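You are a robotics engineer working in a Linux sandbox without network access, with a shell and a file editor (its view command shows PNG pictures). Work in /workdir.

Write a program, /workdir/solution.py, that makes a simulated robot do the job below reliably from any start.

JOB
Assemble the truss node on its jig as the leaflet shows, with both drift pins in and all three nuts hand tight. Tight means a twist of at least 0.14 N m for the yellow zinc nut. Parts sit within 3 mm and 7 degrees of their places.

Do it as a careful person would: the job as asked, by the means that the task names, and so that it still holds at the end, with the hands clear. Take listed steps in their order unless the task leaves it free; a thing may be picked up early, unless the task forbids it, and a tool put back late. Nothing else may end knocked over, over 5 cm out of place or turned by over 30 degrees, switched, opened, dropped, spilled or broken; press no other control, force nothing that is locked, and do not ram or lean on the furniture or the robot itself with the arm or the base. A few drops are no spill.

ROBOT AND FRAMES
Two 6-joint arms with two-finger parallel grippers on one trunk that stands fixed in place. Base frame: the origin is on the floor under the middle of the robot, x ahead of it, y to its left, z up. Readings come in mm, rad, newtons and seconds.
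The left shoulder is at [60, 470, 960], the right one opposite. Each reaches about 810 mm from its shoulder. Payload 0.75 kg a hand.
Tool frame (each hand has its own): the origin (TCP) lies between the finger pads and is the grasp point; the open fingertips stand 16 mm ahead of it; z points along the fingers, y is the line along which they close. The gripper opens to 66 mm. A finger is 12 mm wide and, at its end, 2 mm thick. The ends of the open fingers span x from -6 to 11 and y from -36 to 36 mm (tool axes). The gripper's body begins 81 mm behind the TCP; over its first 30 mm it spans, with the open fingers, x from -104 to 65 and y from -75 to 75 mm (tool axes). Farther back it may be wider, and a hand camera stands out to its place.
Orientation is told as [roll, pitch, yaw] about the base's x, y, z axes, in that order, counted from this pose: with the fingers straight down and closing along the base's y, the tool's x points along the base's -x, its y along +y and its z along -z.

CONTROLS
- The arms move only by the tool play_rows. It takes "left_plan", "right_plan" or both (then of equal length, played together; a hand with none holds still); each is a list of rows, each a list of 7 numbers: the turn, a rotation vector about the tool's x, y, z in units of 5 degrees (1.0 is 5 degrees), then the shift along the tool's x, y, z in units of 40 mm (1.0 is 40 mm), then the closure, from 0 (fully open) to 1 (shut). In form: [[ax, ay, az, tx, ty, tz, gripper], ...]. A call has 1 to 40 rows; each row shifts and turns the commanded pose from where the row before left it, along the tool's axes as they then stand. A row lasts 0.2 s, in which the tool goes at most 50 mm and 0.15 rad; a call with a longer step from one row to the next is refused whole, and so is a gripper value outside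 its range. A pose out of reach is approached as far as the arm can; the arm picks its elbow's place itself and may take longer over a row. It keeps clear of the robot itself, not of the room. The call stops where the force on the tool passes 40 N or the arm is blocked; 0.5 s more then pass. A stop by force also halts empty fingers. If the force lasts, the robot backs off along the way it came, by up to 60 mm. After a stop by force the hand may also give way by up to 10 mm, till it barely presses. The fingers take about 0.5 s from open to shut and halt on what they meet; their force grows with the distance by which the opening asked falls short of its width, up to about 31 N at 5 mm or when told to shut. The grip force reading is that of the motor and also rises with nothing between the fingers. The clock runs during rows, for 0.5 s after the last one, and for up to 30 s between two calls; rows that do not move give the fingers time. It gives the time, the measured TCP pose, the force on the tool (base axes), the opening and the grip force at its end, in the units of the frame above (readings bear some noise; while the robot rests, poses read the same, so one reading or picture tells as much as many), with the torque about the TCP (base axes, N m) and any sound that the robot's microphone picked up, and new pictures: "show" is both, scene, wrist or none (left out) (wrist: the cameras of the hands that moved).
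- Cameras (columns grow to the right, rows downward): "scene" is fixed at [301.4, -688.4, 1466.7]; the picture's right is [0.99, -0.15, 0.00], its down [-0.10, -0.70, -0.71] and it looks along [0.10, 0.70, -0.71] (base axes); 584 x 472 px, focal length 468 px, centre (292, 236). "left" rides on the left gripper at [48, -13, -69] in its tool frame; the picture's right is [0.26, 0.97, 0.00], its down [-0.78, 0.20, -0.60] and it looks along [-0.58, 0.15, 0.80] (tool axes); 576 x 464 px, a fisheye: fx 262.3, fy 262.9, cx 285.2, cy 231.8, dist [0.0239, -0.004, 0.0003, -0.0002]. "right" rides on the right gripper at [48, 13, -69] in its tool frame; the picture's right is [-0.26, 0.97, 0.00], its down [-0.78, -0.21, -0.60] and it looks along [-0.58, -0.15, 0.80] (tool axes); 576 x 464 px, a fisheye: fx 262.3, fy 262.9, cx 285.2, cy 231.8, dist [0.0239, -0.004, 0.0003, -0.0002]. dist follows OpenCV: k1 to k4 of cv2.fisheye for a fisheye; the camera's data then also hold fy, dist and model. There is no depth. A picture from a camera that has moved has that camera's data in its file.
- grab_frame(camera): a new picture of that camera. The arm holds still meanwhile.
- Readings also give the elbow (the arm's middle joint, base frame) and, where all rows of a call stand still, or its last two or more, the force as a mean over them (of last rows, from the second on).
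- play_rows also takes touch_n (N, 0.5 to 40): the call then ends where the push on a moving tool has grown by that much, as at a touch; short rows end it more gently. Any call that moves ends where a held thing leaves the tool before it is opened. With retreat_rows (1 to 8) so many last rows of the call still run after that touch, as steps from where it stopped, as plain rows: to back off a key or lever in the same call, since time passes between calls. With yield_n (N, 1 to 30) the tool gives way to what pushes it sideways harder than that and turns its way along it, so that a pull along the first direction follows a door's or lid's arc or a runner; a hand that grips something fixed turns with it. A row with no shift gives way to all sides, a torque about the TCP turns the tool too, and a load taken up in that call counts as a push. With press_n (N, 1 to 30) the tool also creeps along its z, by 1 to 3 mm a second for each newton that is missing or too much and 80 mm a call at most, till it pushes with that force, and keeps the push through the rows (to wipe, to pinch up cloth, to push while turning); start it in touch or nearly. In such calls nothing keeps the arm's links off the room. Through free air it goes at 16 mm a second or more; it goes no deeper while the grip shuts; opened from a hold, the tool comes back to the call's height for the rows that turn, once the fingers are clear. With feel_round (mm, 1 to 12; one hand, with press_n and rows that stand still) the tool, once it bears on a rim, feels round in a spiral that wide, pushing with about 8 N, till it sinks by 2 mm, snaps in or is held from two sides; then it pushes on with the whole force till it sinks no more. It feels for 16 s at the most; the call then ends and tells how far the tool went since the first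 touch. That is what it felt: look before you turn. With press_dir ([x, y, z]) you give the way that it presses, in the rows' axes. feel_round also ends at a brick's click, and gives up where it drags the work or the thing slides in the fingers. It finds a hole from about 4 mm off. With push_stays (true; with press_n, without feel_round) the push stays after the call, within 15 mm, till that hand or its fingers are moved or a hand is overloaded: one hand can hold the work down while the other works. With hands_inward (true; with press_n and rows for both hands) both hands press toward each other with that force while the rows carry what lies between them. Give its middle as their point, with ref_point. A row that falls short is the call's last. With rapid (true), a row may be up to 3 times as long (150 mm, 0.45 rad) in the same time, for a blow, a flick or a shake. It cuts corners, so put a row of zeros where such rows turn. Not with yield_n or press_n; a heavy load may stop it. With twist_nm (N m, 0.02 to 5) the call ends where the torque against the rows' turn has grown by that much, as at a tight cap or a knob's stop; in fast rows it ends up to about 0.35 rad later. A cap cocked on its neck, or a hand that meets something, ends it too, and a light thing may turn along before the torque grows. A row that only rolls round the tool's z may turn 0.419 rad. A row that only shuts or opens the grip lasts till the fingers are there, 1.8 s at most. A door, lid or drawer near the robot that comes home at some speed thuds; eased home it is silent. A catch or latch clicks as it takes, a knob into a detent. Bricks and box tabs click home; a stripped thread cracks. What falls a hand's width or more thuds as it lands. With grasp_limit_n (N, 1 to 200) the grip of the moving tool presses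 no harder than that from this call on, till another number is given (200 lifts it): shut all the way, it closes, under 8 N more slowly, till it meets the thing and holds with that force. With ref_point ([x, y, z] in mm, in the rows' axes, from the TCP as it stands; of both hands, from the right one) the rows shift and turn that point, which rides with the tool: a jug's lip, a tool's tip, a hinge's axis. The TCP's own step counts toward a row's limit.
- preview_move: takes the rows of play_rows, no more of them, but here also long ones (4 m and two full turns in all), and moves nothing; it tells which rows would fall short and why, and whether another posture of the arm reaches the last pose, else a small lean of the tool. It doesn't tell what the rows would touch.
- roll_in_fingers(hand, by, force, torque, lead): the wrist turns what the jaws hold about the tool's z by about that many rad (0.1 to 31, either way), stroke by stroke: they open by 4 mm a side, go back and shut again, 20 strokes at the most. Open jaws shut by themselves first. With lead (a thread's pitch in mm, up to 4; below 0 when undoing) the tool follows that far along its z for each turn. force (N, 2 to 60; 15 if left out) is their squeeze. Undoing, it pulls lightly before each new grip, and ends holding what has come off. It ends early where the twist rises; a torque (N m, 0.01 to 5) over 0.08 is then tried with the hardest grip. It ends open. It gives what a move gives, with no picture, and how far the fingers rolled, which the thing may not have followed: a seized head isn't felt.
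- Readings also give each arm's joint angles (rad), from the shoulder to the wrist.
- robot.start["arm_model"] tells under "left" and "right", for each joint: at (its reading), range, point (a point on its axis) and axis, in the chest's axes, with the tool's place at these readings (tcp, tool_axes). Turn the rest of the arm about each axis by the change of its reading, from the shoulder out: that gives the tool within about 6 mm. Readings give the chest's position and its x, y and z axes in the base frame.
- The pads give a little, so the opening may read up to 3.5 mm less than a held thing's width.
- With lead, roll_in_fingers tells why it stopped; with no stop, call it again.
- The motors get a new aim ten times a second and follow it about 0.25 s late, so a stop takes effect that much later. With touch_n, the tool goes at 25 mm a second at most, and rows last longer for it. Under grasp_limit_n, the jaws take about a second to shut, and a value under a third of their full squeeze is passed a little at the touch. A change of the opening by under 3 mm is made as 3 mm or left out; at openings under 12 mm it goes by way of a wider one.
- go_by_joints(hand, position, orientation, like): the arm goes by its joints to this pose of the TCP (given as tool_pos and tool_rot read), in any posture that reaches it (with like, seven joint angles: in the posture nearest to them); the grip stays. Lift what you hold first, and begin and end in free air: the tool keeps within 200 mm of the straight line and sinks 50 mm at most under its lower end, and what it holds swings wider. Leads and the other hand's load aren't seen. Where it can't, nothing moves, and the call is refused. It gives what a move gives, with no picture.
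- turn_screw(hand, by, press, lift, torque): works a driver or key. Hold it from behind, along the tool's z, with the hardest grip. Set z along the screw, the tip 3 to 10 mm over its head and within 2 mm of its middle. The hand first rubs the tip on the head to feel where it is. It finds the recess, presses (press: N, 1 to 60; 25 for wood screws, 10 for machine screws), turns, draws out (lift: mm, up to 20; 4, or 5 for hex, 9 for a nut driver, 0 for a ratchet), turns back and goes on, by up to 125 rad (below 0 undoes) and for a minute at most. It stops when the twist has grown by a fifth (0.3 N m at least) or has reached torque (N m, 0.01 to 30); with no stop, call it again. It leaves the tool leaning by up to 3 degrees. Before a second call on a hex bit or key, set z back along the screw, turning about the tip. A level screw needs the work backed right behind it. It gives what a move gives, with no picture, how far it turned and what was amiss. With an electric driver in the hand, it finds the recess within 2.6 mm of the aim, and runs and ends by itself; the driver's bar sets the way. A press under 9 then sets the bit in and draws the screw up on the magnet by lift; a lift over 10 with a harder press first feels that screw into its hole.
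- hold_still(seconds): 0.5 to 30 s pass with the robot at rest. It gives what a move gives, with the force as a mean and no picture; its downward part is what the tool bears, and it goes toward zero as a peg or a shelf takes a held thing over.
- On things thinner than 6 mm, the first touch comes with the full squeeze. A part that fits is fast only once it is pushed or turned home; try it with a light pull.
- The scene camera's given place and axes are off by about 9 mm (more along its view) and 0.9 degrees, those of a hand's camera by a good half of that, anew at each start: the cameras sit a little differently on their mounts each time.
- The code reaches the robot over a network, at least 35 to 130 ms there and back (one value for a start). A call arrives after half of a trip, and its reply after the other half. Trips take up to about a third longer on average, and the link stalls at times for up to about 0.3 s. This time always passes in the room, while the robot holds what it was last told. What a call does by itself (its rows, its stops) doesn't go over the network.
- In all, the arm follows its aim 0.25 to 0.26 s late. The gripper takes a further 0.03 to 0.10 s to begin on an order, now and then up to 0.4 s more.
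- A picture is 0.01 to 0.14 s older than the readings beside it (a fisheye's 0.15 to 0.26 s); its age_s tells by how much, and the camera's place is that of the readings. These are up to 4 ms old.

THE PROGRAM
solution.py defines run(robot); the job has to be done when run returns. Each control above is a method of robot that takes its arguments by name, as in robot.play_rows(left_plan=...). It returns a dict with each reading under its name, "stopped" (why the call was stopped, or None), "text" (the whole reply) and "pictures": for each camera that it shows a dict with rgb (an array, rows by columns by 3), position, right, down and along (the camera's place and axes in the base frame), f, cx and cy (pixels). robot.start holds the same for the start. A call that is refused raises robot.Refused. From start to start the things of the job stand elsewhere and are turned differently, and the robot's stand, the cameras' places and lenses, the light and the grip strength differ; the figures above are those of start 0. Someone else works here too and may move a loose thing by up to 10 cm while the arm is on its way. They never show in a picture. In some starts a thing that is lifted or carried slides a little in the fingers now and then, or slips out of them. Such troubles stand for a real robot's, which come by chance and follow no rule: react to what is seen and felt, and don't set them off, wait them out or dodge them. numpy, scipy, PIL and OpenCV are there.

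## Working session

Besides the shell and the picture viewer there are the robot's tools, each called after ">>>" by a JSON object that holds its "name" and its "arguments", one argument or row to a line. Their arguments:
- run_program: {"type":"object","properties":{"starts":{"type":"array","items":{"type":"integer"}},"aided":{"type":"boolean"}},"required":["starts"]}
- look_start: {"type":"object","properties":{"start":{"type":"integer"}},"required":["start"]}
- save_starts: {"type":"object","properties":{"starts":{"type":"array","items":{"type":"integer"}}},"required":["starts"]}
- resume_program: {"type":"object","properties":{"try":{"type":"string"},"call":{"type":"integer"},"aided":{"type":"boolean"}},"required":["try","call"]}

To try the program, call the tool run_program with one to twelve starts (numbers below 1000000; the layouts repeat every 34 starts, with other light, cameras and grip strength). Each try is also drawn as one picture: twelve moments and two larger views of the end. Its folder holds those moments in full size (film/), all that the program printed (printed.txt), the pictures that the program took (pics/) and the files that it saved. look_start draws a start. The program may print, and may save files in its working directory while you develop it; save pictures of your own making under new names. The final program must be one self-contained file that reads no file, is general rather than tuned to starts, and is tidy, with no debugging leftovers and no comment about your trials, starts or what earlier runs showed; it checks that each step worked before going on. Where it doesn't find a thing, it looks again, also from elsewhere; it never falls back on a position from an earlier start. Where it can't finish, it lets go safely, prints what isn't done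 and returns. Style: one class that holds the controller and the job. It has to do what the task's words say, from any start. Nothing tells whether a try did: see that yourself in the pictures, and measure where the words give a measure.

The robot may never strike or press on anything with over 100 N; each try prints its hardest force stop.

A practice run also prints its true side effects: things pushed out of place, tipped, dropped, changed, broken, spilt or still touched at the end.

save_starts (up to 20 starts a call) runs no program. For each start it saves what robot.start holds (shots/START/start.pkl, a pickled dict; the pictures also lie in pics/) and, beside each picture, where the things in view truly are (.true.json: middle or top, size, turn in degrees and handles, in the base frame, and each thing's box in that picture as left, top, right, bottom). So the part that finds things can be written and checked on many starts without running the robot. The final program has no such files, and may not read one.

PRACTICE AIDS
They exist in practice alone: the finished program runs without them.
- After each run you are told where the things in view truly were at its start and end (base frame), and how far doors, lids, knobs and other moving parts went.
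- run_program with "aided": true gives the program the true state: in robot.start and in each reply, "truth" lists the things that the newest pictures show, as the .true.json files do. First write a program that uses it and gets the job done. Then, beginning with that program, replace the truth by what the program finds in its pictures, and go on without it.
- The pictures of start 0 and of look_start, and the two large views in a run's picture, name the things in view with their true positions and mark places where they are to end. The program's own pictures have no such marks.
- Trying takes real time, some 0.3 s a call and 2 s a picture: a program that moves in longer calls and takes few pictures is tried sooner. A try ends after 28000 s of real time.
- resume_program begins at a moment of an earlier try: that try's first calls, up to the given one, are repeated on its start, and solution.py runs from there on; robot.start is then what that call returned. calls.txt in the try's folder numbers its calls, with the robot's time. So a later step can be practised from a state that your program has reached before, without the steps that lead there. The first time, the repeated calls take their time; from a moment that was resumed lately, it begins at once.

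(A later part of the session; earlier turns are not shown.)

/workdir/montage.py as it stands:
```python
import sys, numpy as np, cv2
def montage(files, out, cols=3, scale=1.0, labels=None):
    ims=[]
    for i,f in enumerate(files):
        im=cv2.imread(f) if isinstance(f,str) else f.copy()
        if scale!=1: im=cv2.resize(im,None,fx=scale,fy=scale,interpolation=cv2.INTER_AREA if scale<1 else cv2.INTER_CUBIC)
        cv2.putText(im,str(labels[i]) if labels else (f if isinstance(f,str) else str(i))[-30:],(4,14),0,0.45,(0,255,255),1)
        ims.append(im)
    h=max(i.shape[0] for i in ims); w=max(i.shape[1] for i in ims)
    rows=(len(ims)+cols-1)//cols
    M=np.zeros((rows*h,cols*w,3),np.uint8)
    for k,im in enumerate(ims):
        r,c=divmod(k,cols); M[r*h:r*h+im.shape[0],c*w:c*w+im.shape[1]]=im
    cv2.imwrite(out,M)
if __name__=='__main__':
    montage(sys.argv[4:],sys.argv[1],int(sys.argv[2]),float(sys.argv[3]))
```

```bash
cd /workdir && ls -la && cat mk.sh && cat kin.py base.py
```

```text
total 80
drwxr-xr-x  7 agent agent 4096 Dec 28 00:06 .
drwxr-xr-x 22 root  root  4096 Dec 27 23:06 ..
-rw-r--r--  1 agent agent 2016 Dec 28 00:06 ba.py
-rw-r--r--  1 agent agent 2266 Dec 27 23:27 base.py
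-rw-r--r--  1 agent agent 1066 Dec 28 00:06 dbg.py
-rw-r--r--  1 agent agent 6355 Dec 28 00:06 geo.py
-rw-r--r--  1 agent agent 1293 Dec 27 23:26 kin.py
-rwxr-xr-x  1 agent agent   83 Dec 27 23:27 mk.sh
-rw-r--r--  1 agent agent  832 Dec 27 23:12 montage.py
drwxr-xr-x  2 agent agent 4096 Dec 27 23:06 pics
drwxr-xr-x  7 agent agent 4096 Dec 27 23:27 runs
drwxr-xr-x 36 agent agent 4096 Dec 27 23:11 shots
-rw-r--r--  1 agent agent 5952 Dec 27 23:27 solution.py
drwxr-xr-x  3 agent agent 4096 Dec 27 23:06 start0
drwxr-xr-x  2 agent agent 4096 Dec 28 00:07 tmp
-rw-r--r--  1 agent agent 7778 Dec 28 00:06 vis.py
#!/bin/bash
cat "$@" | grep -v '^from kin import\|^from base import' > solution.py
import numpy as np
from scipy.spatial.transform import Rotation as Rot
def Rz(a): c,s=np.cos(a),np.sin(a); return np.array([[c,-s,0],[s,c,0],[0,0,1.]])
def Ry(a): c,s=np.cos(a),np.sin(a); return np.array([[c,0,s],[0,1.,0],[-s,0,c]])
UP=np.array([59.5,0,300.]); FO=300.; HA=199.72
def fk(h,q,jac=False):
    s=1 if h=='left' else -1
    sh=np.array([60,470*s,960.]); R1=Rz(-s*q[0]); R2=R1@Ry(q[1]); el=sh+R2@UP; R3=R2@Ry(q[2]); wr=el+R3[:,2]*FO
    R4=R3@Rz(-s*q[3]); R5=R4@Ry(q[4]); R=R5@Rz(-s*q[5]); p=wr+R[:,2]*HA
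    if not jac: return p,R
    A=np.array([[0,0,-s],R1[:,1],R1[:,1],-s*R3[:,2],R4[:,1],-s*R5[:,2]]); O=np.array([sh,sh,el,wr,wr,wr])
    return p,R,np.vstack([np.cross(A,p-O).T,A.T])
def ik(h,p,R,near):
    s=1 if h=='left' else -1
    w=p-R[:,2]*HA-[60,470*s,960.]; q0=-s*np.arctan2(w[1],w[0]); r=np.hypot(w[0],w[1]); D=np.linalg.norm(w); a=np.linalg.norm(UP); off=np.arctan2(UP[0],UP[2])
    c=(D*D-a*a-FO*FO)/(2*a*FO)
    b=np.arccos(np.clip(c,-1,1)); q2=b+off
    q1=np.arctan2(r,w[2])-np.arctan2(FO*np.sin(b),a+FO*np.cos(b))-off
    M=(Rz(-s*q0)@Ry(q1+q2)).T@R
    q4=np.arccos(np.clip(M[2,2],-1,1)); q3=-s*np.arctan2(M[1,2],M[0,2]); q5=-s*np.arctan2(M[2,1],-M[2,0])
    return np.array([q0,q1,q2,q3,q4,q5])
def q6(o,h): return np.delete(np.array(o[h+'_joint angles']),2)
import pickle, time
from kin import *
R0 = np.diag([-1.0, 1.0, -1.0])
def rpy(r, p, y): return Rot.from_euler('xyz', [r, p, y]).as_matrix() @ R0
def radial(h, p, tilt=0, spin=0):
    a = np.arctan2(p[1] - (470 if h == 'left' else -470), p[0] - 60)
    return Rz(a) @ Ry(-np.radians(tilt)) @ Rz(np.radians(spin)) @ R0
class X:
    def __init__(s, robot):
        s.r = robot; s.last = robot.start; s.log = [('start', {}, robot.start, {})]; s.grip = {'left': 0, 'right': 0}; s.cmd = {}
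    def call(s, name, **k):
        o = getattr(s.r, name)(**k)
        s.log.append((name, k, o, dict(s.cmd)))
        if 'left_tool_pos' in o: s.last = o
        return o
    def pose(s, h): return np.array(s.last[h + '_tool_pos']), rpy(*s.last[h + '_tool_rot'])
    def jump(s, h, p, R):
        s.cmd[h] = ik(h, np.array(p, float), R, 0)
        return s.call('go_by_joints', hand=h, position=[float(v) for v in p], orientation=list(Rot.from_matrix(R @ R0).as_euler('xyz')))
    def rows(s, h, qs):
        out = []; p0, Ra = fk(h, s.cmd[h])
        for q in qs:
            p, R = fk(h, q)
            out.append(list(Rot.from_matrix(Ra.T @ R).as_rotvec() / np.radians(5)) + list(Ra.T @ (p - p0) / 40) + [s.grip[h]])
            p0, Ra = p, R
        s.cmd[h] = qs[-1]
        return out
    def play(s, h, qs, **k):
        o = s.call('play_rows', **{h + '_plan': s.rows(h, qs)}, **k)
        if o['stopped'] or 'out of reach' in o['text']: print(h, qs[-1].round(2), o['stopped'], [l[50:] for l in o['text'].split('\n') if 'reach' in l])
        return o
    def joint(s, h, q, grip=None, wait=0, **k):
        if grip is not None: s.grip[h] = grip
        q0 = s.cmd[h]; d = np.abs(q - q0); n = int(max(1, np.ceil(d.sum() / 0.14), np.ceil(d[:3].sum() / 0.07)))
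        qs = [q0 + (q - q0) * (i + 1) / n for i in range(n)] + [q] * wait
        for i in range(0, len(qs), 40): o = s.play(h, qs[i:i + 40], **k)
        return o
    def move(s, h, p, R, **k):
        q = ik(h, np.array(p, float), R, 0)
        if q[1] > 1.19 or q[2] < 0.3 or abs(q[5]) > 3 or q[4] > 2.15 or abs(q[3]) > 2: print('skip', p, q.round(2)); return
        return s.joint(h, q, **k)
    def look(s, h): return s.call('grab_frame', camera=h)
    def save(s): pickle.dump(s.log, open('log.pkl', 'wb'))
```

```bash
cd /workdir && cat geo.py vis.py dbg.py ba.py && cat tmp/jm3.py
```

```text
from types import SimpleNamespace as Record

import cv2
import numpy as np
from scipy.spatial.transform import Rotation


# ---------------------------------------------------------------- poses (4 x 4, mm and rad)

def pose(at=(0, 0, 0), turn=(0, 0, 0)):
    """Pose from a position and a rotation vector or matrix."""
    out, turn = np.eye(4), np.asarray(turn, float)
    out[:3, :3] = turn if turn.ndim == 2 else cv2.Rodrigues(turn)[0]
    out[:3, 3] = at
    return out


def shift(x=0.0, y=0.0, z=0.0):
    out = np.eye(4)
    out[:3, 3] = x, y, z
    return out


def turn_about(axis, angle):
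    out, (i, j) = np.eye(4), ((1, 2), (2, 0), (0, 1))[axis]
    out[i, i] = out[j, j] = np.cos(angle)
    out[j, i] = np.sin(angle)
    out[i, j] = -out[j, i]
    return out


def rot_x(angle):
    return turn_about(0, angle)


def rot_y(angle):
    return turn_about(1, angle)


def rot_z(angle):
    return turn_about(2, angle)


def inverse(frame):
    return pose(-frame[:3, :3].T @ frame[:3, 3], frame[:3, :3].T)


def carry(frame, points):
    return np.asarray(points, float) @ frame[:3, :3].T + frame[:3, 3]


def from_twist(twist):
    """Pose from six numbers: a shift, then a rotation vector."""
    return pose(twist[:3], twist[3:])


def to_twist(frame):
    return np.r_[frame[:3, 3], Rotation.from_matrix(frame[:3, :3]).as_rotvec()]


def adjoint(frame):
    """Takes a small twist from the frame's own axes to its parent's."""
    out = np.zeros((6, 6))
    out[:3, :3] = out[3:, 3:] = frame[:3, :3]
    out[:3, 3:] = np.cross(frame[:3, 3], frame[:3, :3].T).T
    return out


def spread(mm, degrees):
    """Covariance of a twist from standard deviations along and about the axes."""
    return np.diag(np.r_[np.ones(3) * mm, np.ones(3) * np.radians(degrees)] ** 2)


def unit(vectors):
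    vectors = np.asarray(vectors, float)
    return vectors / np.maximum(np.linalg.norm(vectors, axis=-1, keepdims=True), 1e-12)


def wrap(angle, period=2 * np.pi):
    return (angle + period / 2) % period - period / 2


def ramp(value, low, high):
    """0 at low, 1 at high, straight in between."""
    return np.clip((value - low) / (high - low), 0, 1)


# ---------------------------------------------------------------- shapes

BLUE, RED, YELLOW, ZINC, GREY, DARK, WOOD = range(7)


def ring(outline, z):
    return np.c_[np.asarray(outline, float), np.full(len(outline), float(z))]


def circle(radius, corners=32, centre=(0, 0)):
    angles = np.arange(corners) * 2 * np.pi / corners
    return np.c_[np.cos(angles), np.sin(angles)] * radius + centre


def oblong(x0, x1, y0, y1, bevel=0.0):
    if not bevel:
        return np.array([[x0, y0], [x1, y0], [x1, y1], [x0, y1]], float)
    return np.array([[x0 + bevel, y0], [x1 - bevel, y0], [x1, y0 + bevel], [x1, y1 - bevel],
                     [x1 - bevel, y1], [x0 + bevel, y1], [x0, y1 - bevel], [x0, y0 + bevel]], float)


def solid(rings, paint, step=3.0, creases=False):
    """Convex solid through stacked rings of corners, with points along its edges to look for."""
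    corners = np.array(rings, float)
    ahead = np.roll(corners, -1, axis=1)
    middle = corners.mean((0, 1))
    sides = np.cross(ahead[1:] - corners[:-1], corners[1:] - ahead[:-1])
    caps = np.cross(corners[[0, -1]] - middle, ahead[[0, -1]] - middle).sum(1)[:, None] + 0 * sides[:1]
    normals = unit(np.concatenate([caps[:1], sides, caps[1:]]))
    anchors = np.concatenate([corners[:1], corners[:-1], corners[-1:]])
    normals *= np.sign(((anchors - middle) * normals).sum(-1, keepdims=True))
    planes = np.concatenate([normals, -(normals * anchors).sum(-1, keepdims=True)], -1)
    start, end, face_a, face_b = (np.concatenate([a.reshape(-1, 3), b.reshape(-1, 3)]) for a, b in (
        (corners, corners[:-1]), (ahead, corners[1:]),
        (normals[:-1], normals[1:-1]), (normals[1:], np.roll(normals[1:-1], 1, axis=1))))
    counts = np.maximum(1, np.round(np.linalg.norm(end - start, axis=1) / step)).astype(int)
    edge = np.repeat(np.arange(len(counts)), counts)
    along = np.concatenate([(np.arange(n) + 0.5) / n for n in counts])[:, None]
    return Record(points=start[edge] + (end - start)[edge] * along, tangent=unit(end - start)[edge],
                  face_a=face_a[edge], face_b=face_b[edge], paint=np.full(len(edge), paint),
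                  crease=((face_a * face_b).sum(1) < 0.8)[edge] & creases,
                  hulls=[np.vstack([planes[0, :1], planes[1:-1].reshape(-1, 4), planes[-1, :1]])])


def prism(outline, z0, z1, paint, **options):
    return solid([ring(outline, z0), ring(outline, z1)], paint, **options)


def bore(radius, z0, z1, paint, centre=(0, 0), corners=24):
    """The two rims of a hole along z."""
    rim = circle(1.0, corners)
    inward = np.tile(ring(-rim, 0), (2, 1))
    face = np.repeat([[0, 0, -1.0], [0, 0, 1.0]], corners, axis=0)
    return Record(points=np.vstack([ring(rim * radius + centre, z0), ring(rim * radius + centre, z1)]),
                  tangent=np.cross(face, inward), face_a=face, face_b=inward - 3 * face * (inward != inward),
                  paint=np.full(2 * corners, paint), crease=np.ones(2 * corners, bool), hulls=[])


def join(*shapes):
    out = Record(hulls=[hull for shape in shapes for hull in shape.hulls])
    for name in ('points', 'tangent', 'face_a', 'face_b', 'paint', 'crease'):
        setattr(out, name, np.concatenate([getattr(shape, name) for shape in shapes]))
    return out


def moved_hulls(hulls, frame):
    back = inverse(frame)
    return [hull @ back for hull in hulls]


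def moved(shape, frame):
    turn = frame[:3, :3].T
    return Record(points=carry(frame, shape.points), tangent=shape.tangent @ turn, face_a=shape.face_a @ turn,
                  face_b=shape.face_b @ turn, paint=shape.paint, crease=shape.crease,
                  hulls=moved_hulls(shape.hulls, frame))


def hidden(eye, points, hulls, margin=0.0):
    """Which points lie behind one of the hulls, grown by the margin, as seen from the eye."""
    out = np.zeros(len(points), bool)
    for hull in hulls:
        height = hull[:, :3] @ eye + hull[:, 3] - margin
        slope = (points - eye) @ hull[:, :3].T
        cut = -height / np.where(np.abs(slope) < 1e-9, 1e-9, slope)
        enter = np.where(slope < 0, cut, 0).max(1)
        out |= enter < np.minimum(np.where(slope < 0, np.inf, cut).min(1), 1)
    return out
from geo import *


# ---------------------------------------------------------------- pictures

def project(view, points):
    """Pixels of points given in the camera's frame."""
    radius = np.maximum(np.hypot(points[..., 0], points[..., 1]), 1e-9)
    if view.dist is None:
        return points[..., :2] / np.maximum(points[..., 2:], 1e-6) * view.focal + view.centre
    angle = np.arctan2(radius, points[..., 2])
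    bent = angle * np.polyval(np.r_[view.dist[::-1], 1], angle ** 2)
    return points[..., :2] * (bent / radius)[..., None] * view.focal + view.centre


def rays(view, pixels):
    """Directions of pixels in the camera's frame."""
    flat = (np.asarray(pixels, float) - view.centre) / view.focal
    if view.dist is None:
        return unit(np.concatenate([flat, np.ones(flat.shape[:-1] + (1,))], -1))
    angle = bent = np.linalg.norm(flat, axis=-1, keepdims=True)
    for _ in range(5):
        angle = bent / np.polyval(np.r_[view.dist[::-1], 1], angle ** 2)
    return np.concatenate([unit(flat) * np.sin(angle), np.cos(angle)], -1)


def sample(image, pixels):
    pixels = np.asarray(pixels, np.float32)
    return cv2.remap(image, pixels[..., 0], pixels[..., 1], cv2.INTER_LINEAR, borderMode=cv2.BORDER_REPLICATE)


def in_picture(view, pixels, border=4):
    height, width = view.rgb.shape[:2]
    inside = ((pixels > border) & (pixels < (width - 1 - border, height - 1 - border))).all(-1)
    if view.dist is not None:
        inside &= np.linalg.norm(pixels - view.centre, axis=-1) < 283 - border
    return inside


def chroma(rgb):
    logs = np.log(np.maximum(rgb, 0) + 4)
    return logs[..., 0] - logs[..., 1], logs[..., 2] - logs[..., 1]


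def paints(rgb):
    """How much each colour looks like each paint, from 0 to 1, along a new last axis."""
    red, blue = chroma(rgb)
    lit = ramp(rgb.max(-1), 45, 70)
    return np.stack([
        ramp(blue - red, 0.3, 0.6) * ramp(blue, 0.0, 0.12) * ramp(rgb.max(-1), 35, 55),
        ramp(red + 0.6 * blue, 0.2, 0.34) * ramp(rgb.max(-1), 40, 60),
        ramp(-blue, 0.55, 0.75) * ramp(rgb.max(-1), 70, 100),
        np.maximum(ramp(-blue - 0.8 * red, 0.22, 0.42), ramp(-blue, 0.55, 0.7)) * ramp(rgb.max(-1), 25, 40),
        ramp(np.hypot(red - 0.03, blue + 0.03), 0.27, 0.15) * lit,
        1 - ramp(rgb.max(-1), 50, 85),
        ramp(np.hypot(red - 0.26, 0.7 * (blue + 0.35)), 0.22, 0.14) * lit], -1)


def make_view(picture, gain=1.0):
    rgb = picture['rgb'].astype(np.float32) * np.float32(gain)
    fisheye = picture.get('model') == 'fisheye'
    return Record(rgb=cv2.GaussianBlur(rgb, (0, 0), 0.7), centre=np.array([picture['cx'], picture['cy']]),
                  focal=np.array([picture['f'], picture.get('fy', picture['f'])]),
                  dist=np.array(picture['dist']) if fisheye else None, fingers=[],
                  frame=pose(picture['position'], Rotation.from_matrix(
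                      np.array([picture['right'], picture['down'], picture['along']]).T).as_matrix()))


def outline(view, shape, placed, blockers=()):
    """The shape's edge points that the camera can see, their pixels and the outward normals in the picture."""
    eye = inverse(placed)[:3, 3]
    sight = unit(eye - shape.points)
    front_a, front_b = (sight * shape.face_a).sum(1), (sight * shape.face_b).sum(1)
    rim = (front_a > 0) != (front_b > 0)
    keep = np.flatnonzero(rim | shape.crease & (front_a > 0))
    points = carry(placed, shape.points[keep])
    pixels = project(view, points)
    seen = in_picture(view, pixels) & (points[:, 2] > 5)
    keep, points, pixels = keep[seen], points[seen], pixels[seen]
    seen = ~hidden(eye, shape.points[keep] + 0.3 * sight[keep], shape.hulls, -0.05)
    seen &= ~hidden(np.zeros(3), points * 0.99, blockers, 0.5)
    keep, points, pixels = keep[seen], points[seen], pixels[seen]
    ahead = project(view, points + 0.1 * shape.tangent[keep] @ placed[:3, :3].T) - pixels
    normals = unit(ahead[:, ::-1] * (1, -1))
    outward = np.where(rim[keep, None] & ~shape.crease[keep, None], shape.face_a[keep] + shape.face_b[keep],
                       np.where(front_a[keep, None] > 0, shape.face_b[keep], shape.face_a[keep]))
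    outside = project(view, points + 0.1 * outward @ placed[:3, :3].T) - pixels
    return keep, pixels, normals * np.sign((outside * normals).sum(1))[:, None]


def edge_scores(view, shape, keep, pixels, normals, reach):
    """How well each half-pixel step along each normal looks like that edge."""
    steps = np.arange(-2 * reach - 5, 2 * reach + 6) * 0.5
    line = pixels[:, None] + normals[:, None] * steps[:, None]
    side = normals[:, None, ::-1] * (1, -1)
    rgb = (sample(view.rgb, line + side) + sample(view.rgb, line) + sample(view.rgb, line - side)) / 3
    kinds = paints(rgb)
    own = np.take_along_axis(kinds, shape.paint[keep, None, None], 2)[..., 0]
    slope = np.linalg.norm(rgb[:, 7:-3] - rgb[:, 3:-7], axis=2)
    strength = slope / (slope + 12 + 0.1 * rgb[:, 5:-5].max(2))
    differs = np.where(shape.crease[keep, None], 1 - 0.4 * own[:, 10:], (1 - own[:, 10:]) * (1 - 0.8 * kinds[:, 10:, DARK]))
    score = strength * own[:, :-10] * differs * in_picture(view, line[:, 5:-5], 2)
    return steps[5:-5], score, slope


def find_edges(view, shape, keep, pixels, normals, reach):
    """Distance along each normal to the best matching edge, and how far to trust it."""
    steps, score, slope = edge_scores(view, shape, keep, pixels, normals, reach + 1)
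    peak = (slope[:, 1:-1] >= slope[:, :-2]) & (slope[:, 1:-1] > slope[:, 2:])
    score = score[:, 1:-1] * peak
    best = (score * np.exp(-0.5 * (steps[1:-1] / (0.8 * reach)) ** 2)).argmax(1)
    rows = np.arange(len(best))
    before, at, after = (slope[rows, best + i] for i in range(3))
    offset = steps[best + 1] + 0.25 * (after - before) / np.maximum(2 * at - before - after, 1e-3)
    return np.clip(offset, -reach - 1, reach + 1), ramp(score[rows, best], 0.08, 0.45)


def edge_jacobian(view, placed, points, normals):
    """Change of each point's distance along its normal with a twist of the shape."""
    inside = carry(placed, points)
    base = project(view, inside)
    slope = np.stack([((project(view, inside + 0.01 * axis) - base) * normals).sum(1) * 100
                      for axis in placed[:3, :3].T], 1)
    return np.c_[slope, np.cross(points, slope)]


def track(view, shape, guess, doubt, blockers=(), reaches=(12, 8, 5, 3, 2), start=None):
    """Fits the shape's pose in the camera's frame to the picture's edges, from a guess with this covariance."""
    placed, prior = guess if start is None else start, np.linalg.inv(doubt)
    fit = Record(placed=placed, info=np.zeros((6, 6)), pull=np.zeros(6), count=0, share=0.0, seen=0)
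    blockers = list(blockers) + view.fingers
    for reach in reaches:
        keep, pixels, normals = outline(view, shape, placed, blockers)
        if len(keep) < 6:
            return fit
        offset, trust = find_edges(view, shape, keep, pixels, normals, reach)
        jacobian = edge_jacobian(view, placed, shape.points[keep], normals)
        away, step = to_twist(inverse(placed) @ guess), np.zeros(6)
        for width in np.geomspace(reach, max(0.5, reach / 6), 5):
            weight = trust / (1 + ((offset - jacobian @ step) / width) ** 2) ** 2
            weight /= (width + 0.3) ** 2 * max(1, np.sqrt(weight.sum() / 25))
            info, pull = (jacobian.T * weight) @ jacobian, (jacobian.T * weight) @ offset
            step = np.linalg.solve(info + prior, pull + prior @ away)
        placed = placed @ from_twist(step)
        count = (trust * (np.abs(offset - jacobian @ step) < 1)).sum()
        fit = Record(placed=placed, info=info, pull=pull - info @ step, count=count, share=count / len(keep),
                     seen=len(keep))
    return fit
from vis import *
from montage import montage
import pickle
np.set_printoptions(precision=2,suppress=True,linewidth=200)
def draw(view,items,scale=2,reach=3,crop=None):
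    im=cv2.resize(np.clip(view.rgb[...,::-1],0,255).astype('u1'),None,fx=scale,fy=scale,interpolation=cv2.INTER_CUBIC)
    allp=[]
    for it in items:
        shape,placed=it[:2]; bl=list(it[2]) if len(it)>2 else []
        keep,px,n=outline(view,shape,placed,bl+view.fingers)
        if len(keep)==0: continue
        off,tr=find_edges(view,shape,keep,px,n,reach); allp.append(px)
        for p,nn,o,t in zip(px,n,off,tr):
            a=tuple(((p+.5)*scale-.5).round().astype(int))
            cv2.circle(im,a,1,(0,255,0) if t>.3 and abs(o)<1 else (0,255,255) if t>.3 else (255,0,255),-1)
            if t>.3 and abs(o)>=1: cv2.line(im,a,tuple(((p+nn*o+.5)*scale-.5).round().astype(int)),(255,255,255),1)
    if crop and allp:
        c=((allp[0].min(0)+allp[0].max(0))/2*scale).astype(int); h=crop*scale//2
        im=cv2.copyMakeBorder(im,h,h,h,h,0)[c[1]:c[1]+2*h,c[0]:c[0]+2*h]
    return im
from dbg import *
def bundle(views,poses,make,P,free,reaches,doubts=None,blockers=None,intr=False,sig=10,verbose=True):
    P=dict(P); poses=list(poses); g0=list(poses); n=len(free)+(3 if intr else 0); P00=dict(P)
    for reach in reaches:
        S=make(P); dS=[]
        for k in free:
            Q=dict(P); Q[k]+=1e-4; dS.append((make(Q).points-S.points)/1e-4)
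        dS=np.array(dS); rows=[]
        for i,(v,T) in enumerate(zip(views,poses)):
            keep,px,nm=outline(v,S,T,v.fingers+(blockers[i] if blockers else []))
            off,tr=find_edges(v,S,keep,px,nm,reach); Jp=edge_jacobian(v,T,S.points[keep],nm)
            Js=np.einsum('pkc,kc->kp',dS[:,keep],Jp[:,:3])
            if intr: Js=np.c_[Js,nm,((px-v.centre)*nm).sum(1)/262]
            rows.append((off,tr,Jp,Js,keep))
        N=n+6*len(views); x=np.zeros(N)
        for width in np.geomspace(reach,max(.5,reach/5),5):
            H=np.zeros((N,N)); b=np.zeros(N); H[:n,:n]+=np.eye(n)/sig**2; b[:len(free)]+=[(P00[k]-P[k])/sig**2 for k in free]; R=[]
            for i,(off,tr,Jp,Js,keep) in enumerate(rows):
                idx=np.r_[:n,n+6*i:n+6*i+6]; J=np.c_[Js,Jp]; r=off-J@x[idx]; w=tr/(1+(r/width)**2)**2/(width**2)/3
                H[np.ix_(idx,idx)]+=(J.T*w)@J; b[idx]+=(J.T*w)@off; R.append(r[(tr>.5)&(abs(r)<1.5)])
                pr=np.linalg.inv(doubts[i]) if doubts else np.linalg.inv(spread(100,20)); s=idx[n:]
                H[np.ix_(s,s)]+=pr; b[s]+=pr@to_twist(inverse(poses[i])@g0[i])
            x=np.linalg.solve(H,b)
        for k,d in zip(free,x): P[k]+=d
        if intr:
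            for v in views: v.centre=v.centre+x[n-3:n-1]; v.focal=v.focal+x[n-1]
        poses=[T@from_twist(x[n+6*i:n+6*i+6]) for i,T in enumerate(poses)]
    sd=np.sqrt(np.diag(np.linalg.inv(H)))
    if verbose:
        print('rms',np.concatenate(R).std().round(3),'n',[len(r) for r in R])
        print(' '.join(f'{k}={P[k]:.2f}({s:.2f})' for k,s in zip(free,sd)))
        if intr: print(views[0].centre,views[0].focal)
    return P,poses
from ba import *
P,poses,idx=pickle.load(open('tmp/jig2.pkl','rb'))
V=pickle.load(open('tmp/V7.pkl','rb')); views=[make_view(V[i]['pic']) for i in idx]
k=195/190
for n in P:
    if n in('y1','y2','y3'): continue
    P[n]=752+(P[n]-752)*k if P[n]>700 else P[n]*k
for T in poses:
    C=inverse(T); C[:3,3]=(C[:3,3]-[0,0,752])*k+[0,0,752]; T[:]=inverse(C)
P.update(sc=2,sr2=5,pbz=1.0,cbz=2,sr0=5.8)
def make(P,step=4.05):
    p=Record(**P); o=oblong(p.px0,p.px1,-p.py,p.py)
    parts=[solid([ring(o,740),ring(o,p.pz-p.pb),ring(o-p.pb*np.sign(o),p.pz)],BLUE,step=step),
      moved(prism(oblong(p.cz0,p.cz1,p.cx0,p.cx1,p.cb),-p.cy,p.cy,RED,step=step),pose(turn=[[0,1,0],[0,0,1],[1,0,0]])),
      prism([(p.cx1-1,-p.gy1),(p.gx1,-p.gy1),(p.gx2,-p.gy2),(p.gx2,p.gy2),(p.gx1,p.gy1),(p.cx1-1,p.gy1)],p.gz0,p.gz1,RED,step=step)]
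    for c in [(p.s1x,p.s1y),(p.s2x,p.s2y),(p.s3x,p.s3y)]: parts.append(solid([ring(circle(p.sr,24,c),p.gz1),ring(circle(p.sr,24,c),p.sz-p.sc),ring(circle(p.sr2,24,c),p.sz)],GREY,step=2.013,creases=True))
    for x,y in [(p.b1x,p.b1y),(p.b2x,p.b2y)]: parts+=[prism(oblong(x-p.bw,x+p.bw,y-p.bw,y+p.bw),p.pz,p.bz,BLUE,step=step,creases=True),bore(p.br,p.pz,p.bz,BLUE,(x,y))]
    for x,y,z,a in [(p.n1x,p.n1y,752,p.y1),(p.n2x,p.n2y,752,p.y2),(p.n3x,p.n3y,740,p.y3)]:
        parts.append(moved(join(prism(circle(p.na,6),0,p.nh,ZINC,step=2.03,creases=True),bore(p.nr,0,p.nh,ZINC)),shift(x,y,z)@rot_z(a)))
    parts.append(prism(oblong(p.sx-p.st,p.sx+p.st,-p.sy,p.sy),752,p.sz0,BLUE,creases=True,step=3.07))
    for s in (-1,1): parts.append(prism(oblong(p.sx-p.st,p.sx+p.st,s*p.sy,s*(p.sy-p.se)),p.sz0,p.sz1,BLUE,creases=True,step=3.07))
    return join(*parts)
free=[k for k in P if k not in('py','cz0','pz','bz2','px0','pbz','cbz','sr0')]
P,poses=bundle(views,poses,make,P,free,(3,3,2,2,2),sig=5)
print('px0',P['px0'],'jig at',495-P['n1x'],-41-P['n1y'],529-P['n2x'],-93-P['n2y'],626-P['n3x'],-175-P['n3y'])
J=shift(495-P['n1x'],-41-P['n1y'])
pickle.dump((P,poses,idx,J),open('tmp/jig3.pkl','wb'))
for i,v,T in zip(idx,views,poses):
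    C=J@inverse(T); print(i,(C[:3,3]-v.frame[:3,3]),np.degrees(Rotation.from_matrix(C[:3,:3]@v.frame[:3,:3].T).as_rotvec()),np.array(V[i]['o'][V[i]['h']+'_joint angles']))
```

View /workdir/start0/pics/000_scene.png

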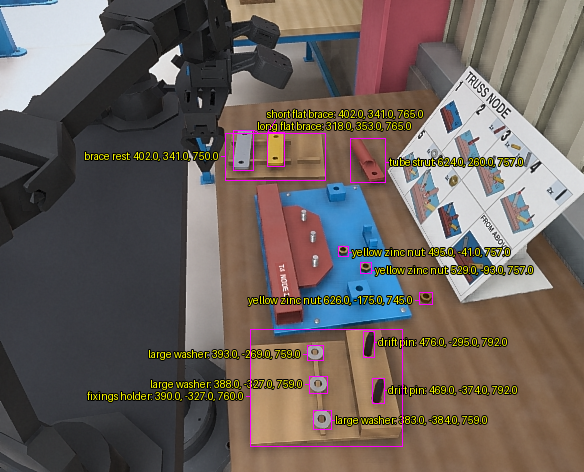

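```bash
cd /workdir && cat montage.py && python3 -c "
import pickle,cv2,numpy as np
from montage import montage
V=pickle.load(open('tmp/V7.pkl','rb'))
ims=[V[i]['pic']['rgb'][...,::-1].copy() for i in (15,16,17,18,19,20,21,22,23)]
montage(ims,'tmp/m.png',3,1.0,[str(i) for i in (15,16,17,18,19,20,21,22,23)])
"; cat shots/0/pics/*scene.true.json | head -c 3000; ls shots/0 shots/0/pics
```

```text
import sys, numpy as np, cv2
def montage(files, out, cols=3, scale=1.0, labels=None):
    ims=[]
    for i,f in enumerate(files):
        im=cv2.imread(f) if isinstance(f,str) else f.copy()
        if scale!=1: im=cv2.resize(im,None,fx=scale,fy=scale,interpolation=cv2.INTER_AREA if scale<1 else cv2.INTER_CUBIC)
        cv2.putText(im,str(labels[i]) if labels else (f if isinstance(f,str) else str(i))[-30:],(4,14),0,0.45,(0,255,255),1)
        ims.append(im)
    h=max(i.shape[0] for i in ims); w=max(i.shape[1] for i in ims)
    rows=(len(ims)+cols-1)//cols
    M=np.zeros((rows*h,cols*w,3),np.uint8)
    for k,im in enumerate(ims):
        r,c=divmod(k,cols); M[r*h:r*h+im.shape[0],c*w:c*w+im.shape[1]]=im
    cv2.imwrite(out,M)
if __name__=='__main__':
    montage(sys.argv[4:],sys.argv[1],int(sys.argv[2]),float(sys.argv[3]))
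{"time_s": 0.0, "things": [{"name": "long flat brace", "centre": [318.0, 353.0, 765.0], "size": [170.0, 40.0, 8.0], "yaw": -98.0, "tilt": 0, "foot_top_z": [761.0, 769.0], "box": [233, 130, 253, 170]}, {"name": "short flat brace", "centre": [402.0, 341.0, 765.0], "size": [140.0, 40.0, 8.0], "yaw": -98.0, "tilt": 0, "foot_top_z": [761.0, 769.0], "box": [267, 132, 284, 166]}, {"name": "tube strut", "centre": [624.0, 260.0, 757.0], "size": [40.0, 160.0, 34.0], "yaw": 4.0, "tilt": 0, "foot_top_z": [740.0, 774.0], "box": [350, 138, 385, 182]}, {"name": "drift pin", "centre": [476.0, -295.0, 792.0], "size": [13.0, 13.0, 85.0], "yaw": -95.0, "tilt": 0, "foot_top_z": [750.0, 835.0], "box": [363, 331, 374, 357]}, {"name": "drift pin", "centre": [469.0, -374.0, 792.0], "size": [13.0, 13.0, 85.0], "yaw": -95.0, "tilt": 0, "foot_top_z": [750.0, 835.0], "box": [372, 378, 384, 403]}, {"name": "large washer", "centre": [393.0, -269.0, 759.0], "size": [28.0, 28.0, 3.0], "yaw": -95.0, "tilt": 0, "foot_top_z": [758.0, 761.0], "box": [307, 345, 323, 360]}, {"name": "large washer", "centre": [388.0, -327.0, 759.0], "size": [28.0, 28.0, 3.0], "yaw": -95.0, "tilt": 0, "foot_top_z": [758.0, 761.0], "box": [309, 376, 327, 393]}, {"name": "large washer", "centre": [383.0, -384.0, 759.0], "size": [28.0, 28.0, 3.0], "yaw": -95.0, "tilt": 0, "foot_top_z": [758.0, 761.0], "box": [313, 410, 331, 429]}, {"name": "yellow zinc nut", "centre": [495.0, -41.0, 757.0], "size": [19.0, 22.0, 10.0], "yaw": -89.0, "tilt": 0, "foot_top_z": [752.0, 762.0], "box": [338, 246, 348, 256]}, {"name": "yellow zinc nut", "centre": [626.0, -175.0, 745.0], "size": [19.0, 22.0, 10.0], "yaw": -173.0, "tilt": 0, "foot_top_z": [740.0, 750.0], "box": [419, 292, 432, 304]}, {"name": "yellow zinc nut", "centre": [529.0, -93.0, 757.0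], "size": [19.0, 22.0, 10.0], "yaw": 176.0, "tilt": 0, "foot_top_z": [752.0, 762.0], "box": [360, 262, 371, 273]}, {"name": "brace rest", "centre": [402.0, 341.0, 750.0], "size": [200.0, 250.0, 21.0], "yaw": -98.0, "tilt": 0, "foot_top_z": [740.0, 761.0], "box": [225, 133, 325, 180]}, {"name": "fixings holder", "centre": [390.0, -327.0, 760.0], "size": [170.0, 225.0, 40.0], "yaw": -95.0, "tilt": 0, "foot_top_z": [740.0, 780.0], "box": [250, 329, 402, 446]}]}shots/0:
pics
start.pkl

shots/0/pics:
000_left.json
000_left.png
000_left.true.json
000_right.json
000_right.png
000_right.true.json
000_scene.json
000_scene.png
000_scene.true.json
```

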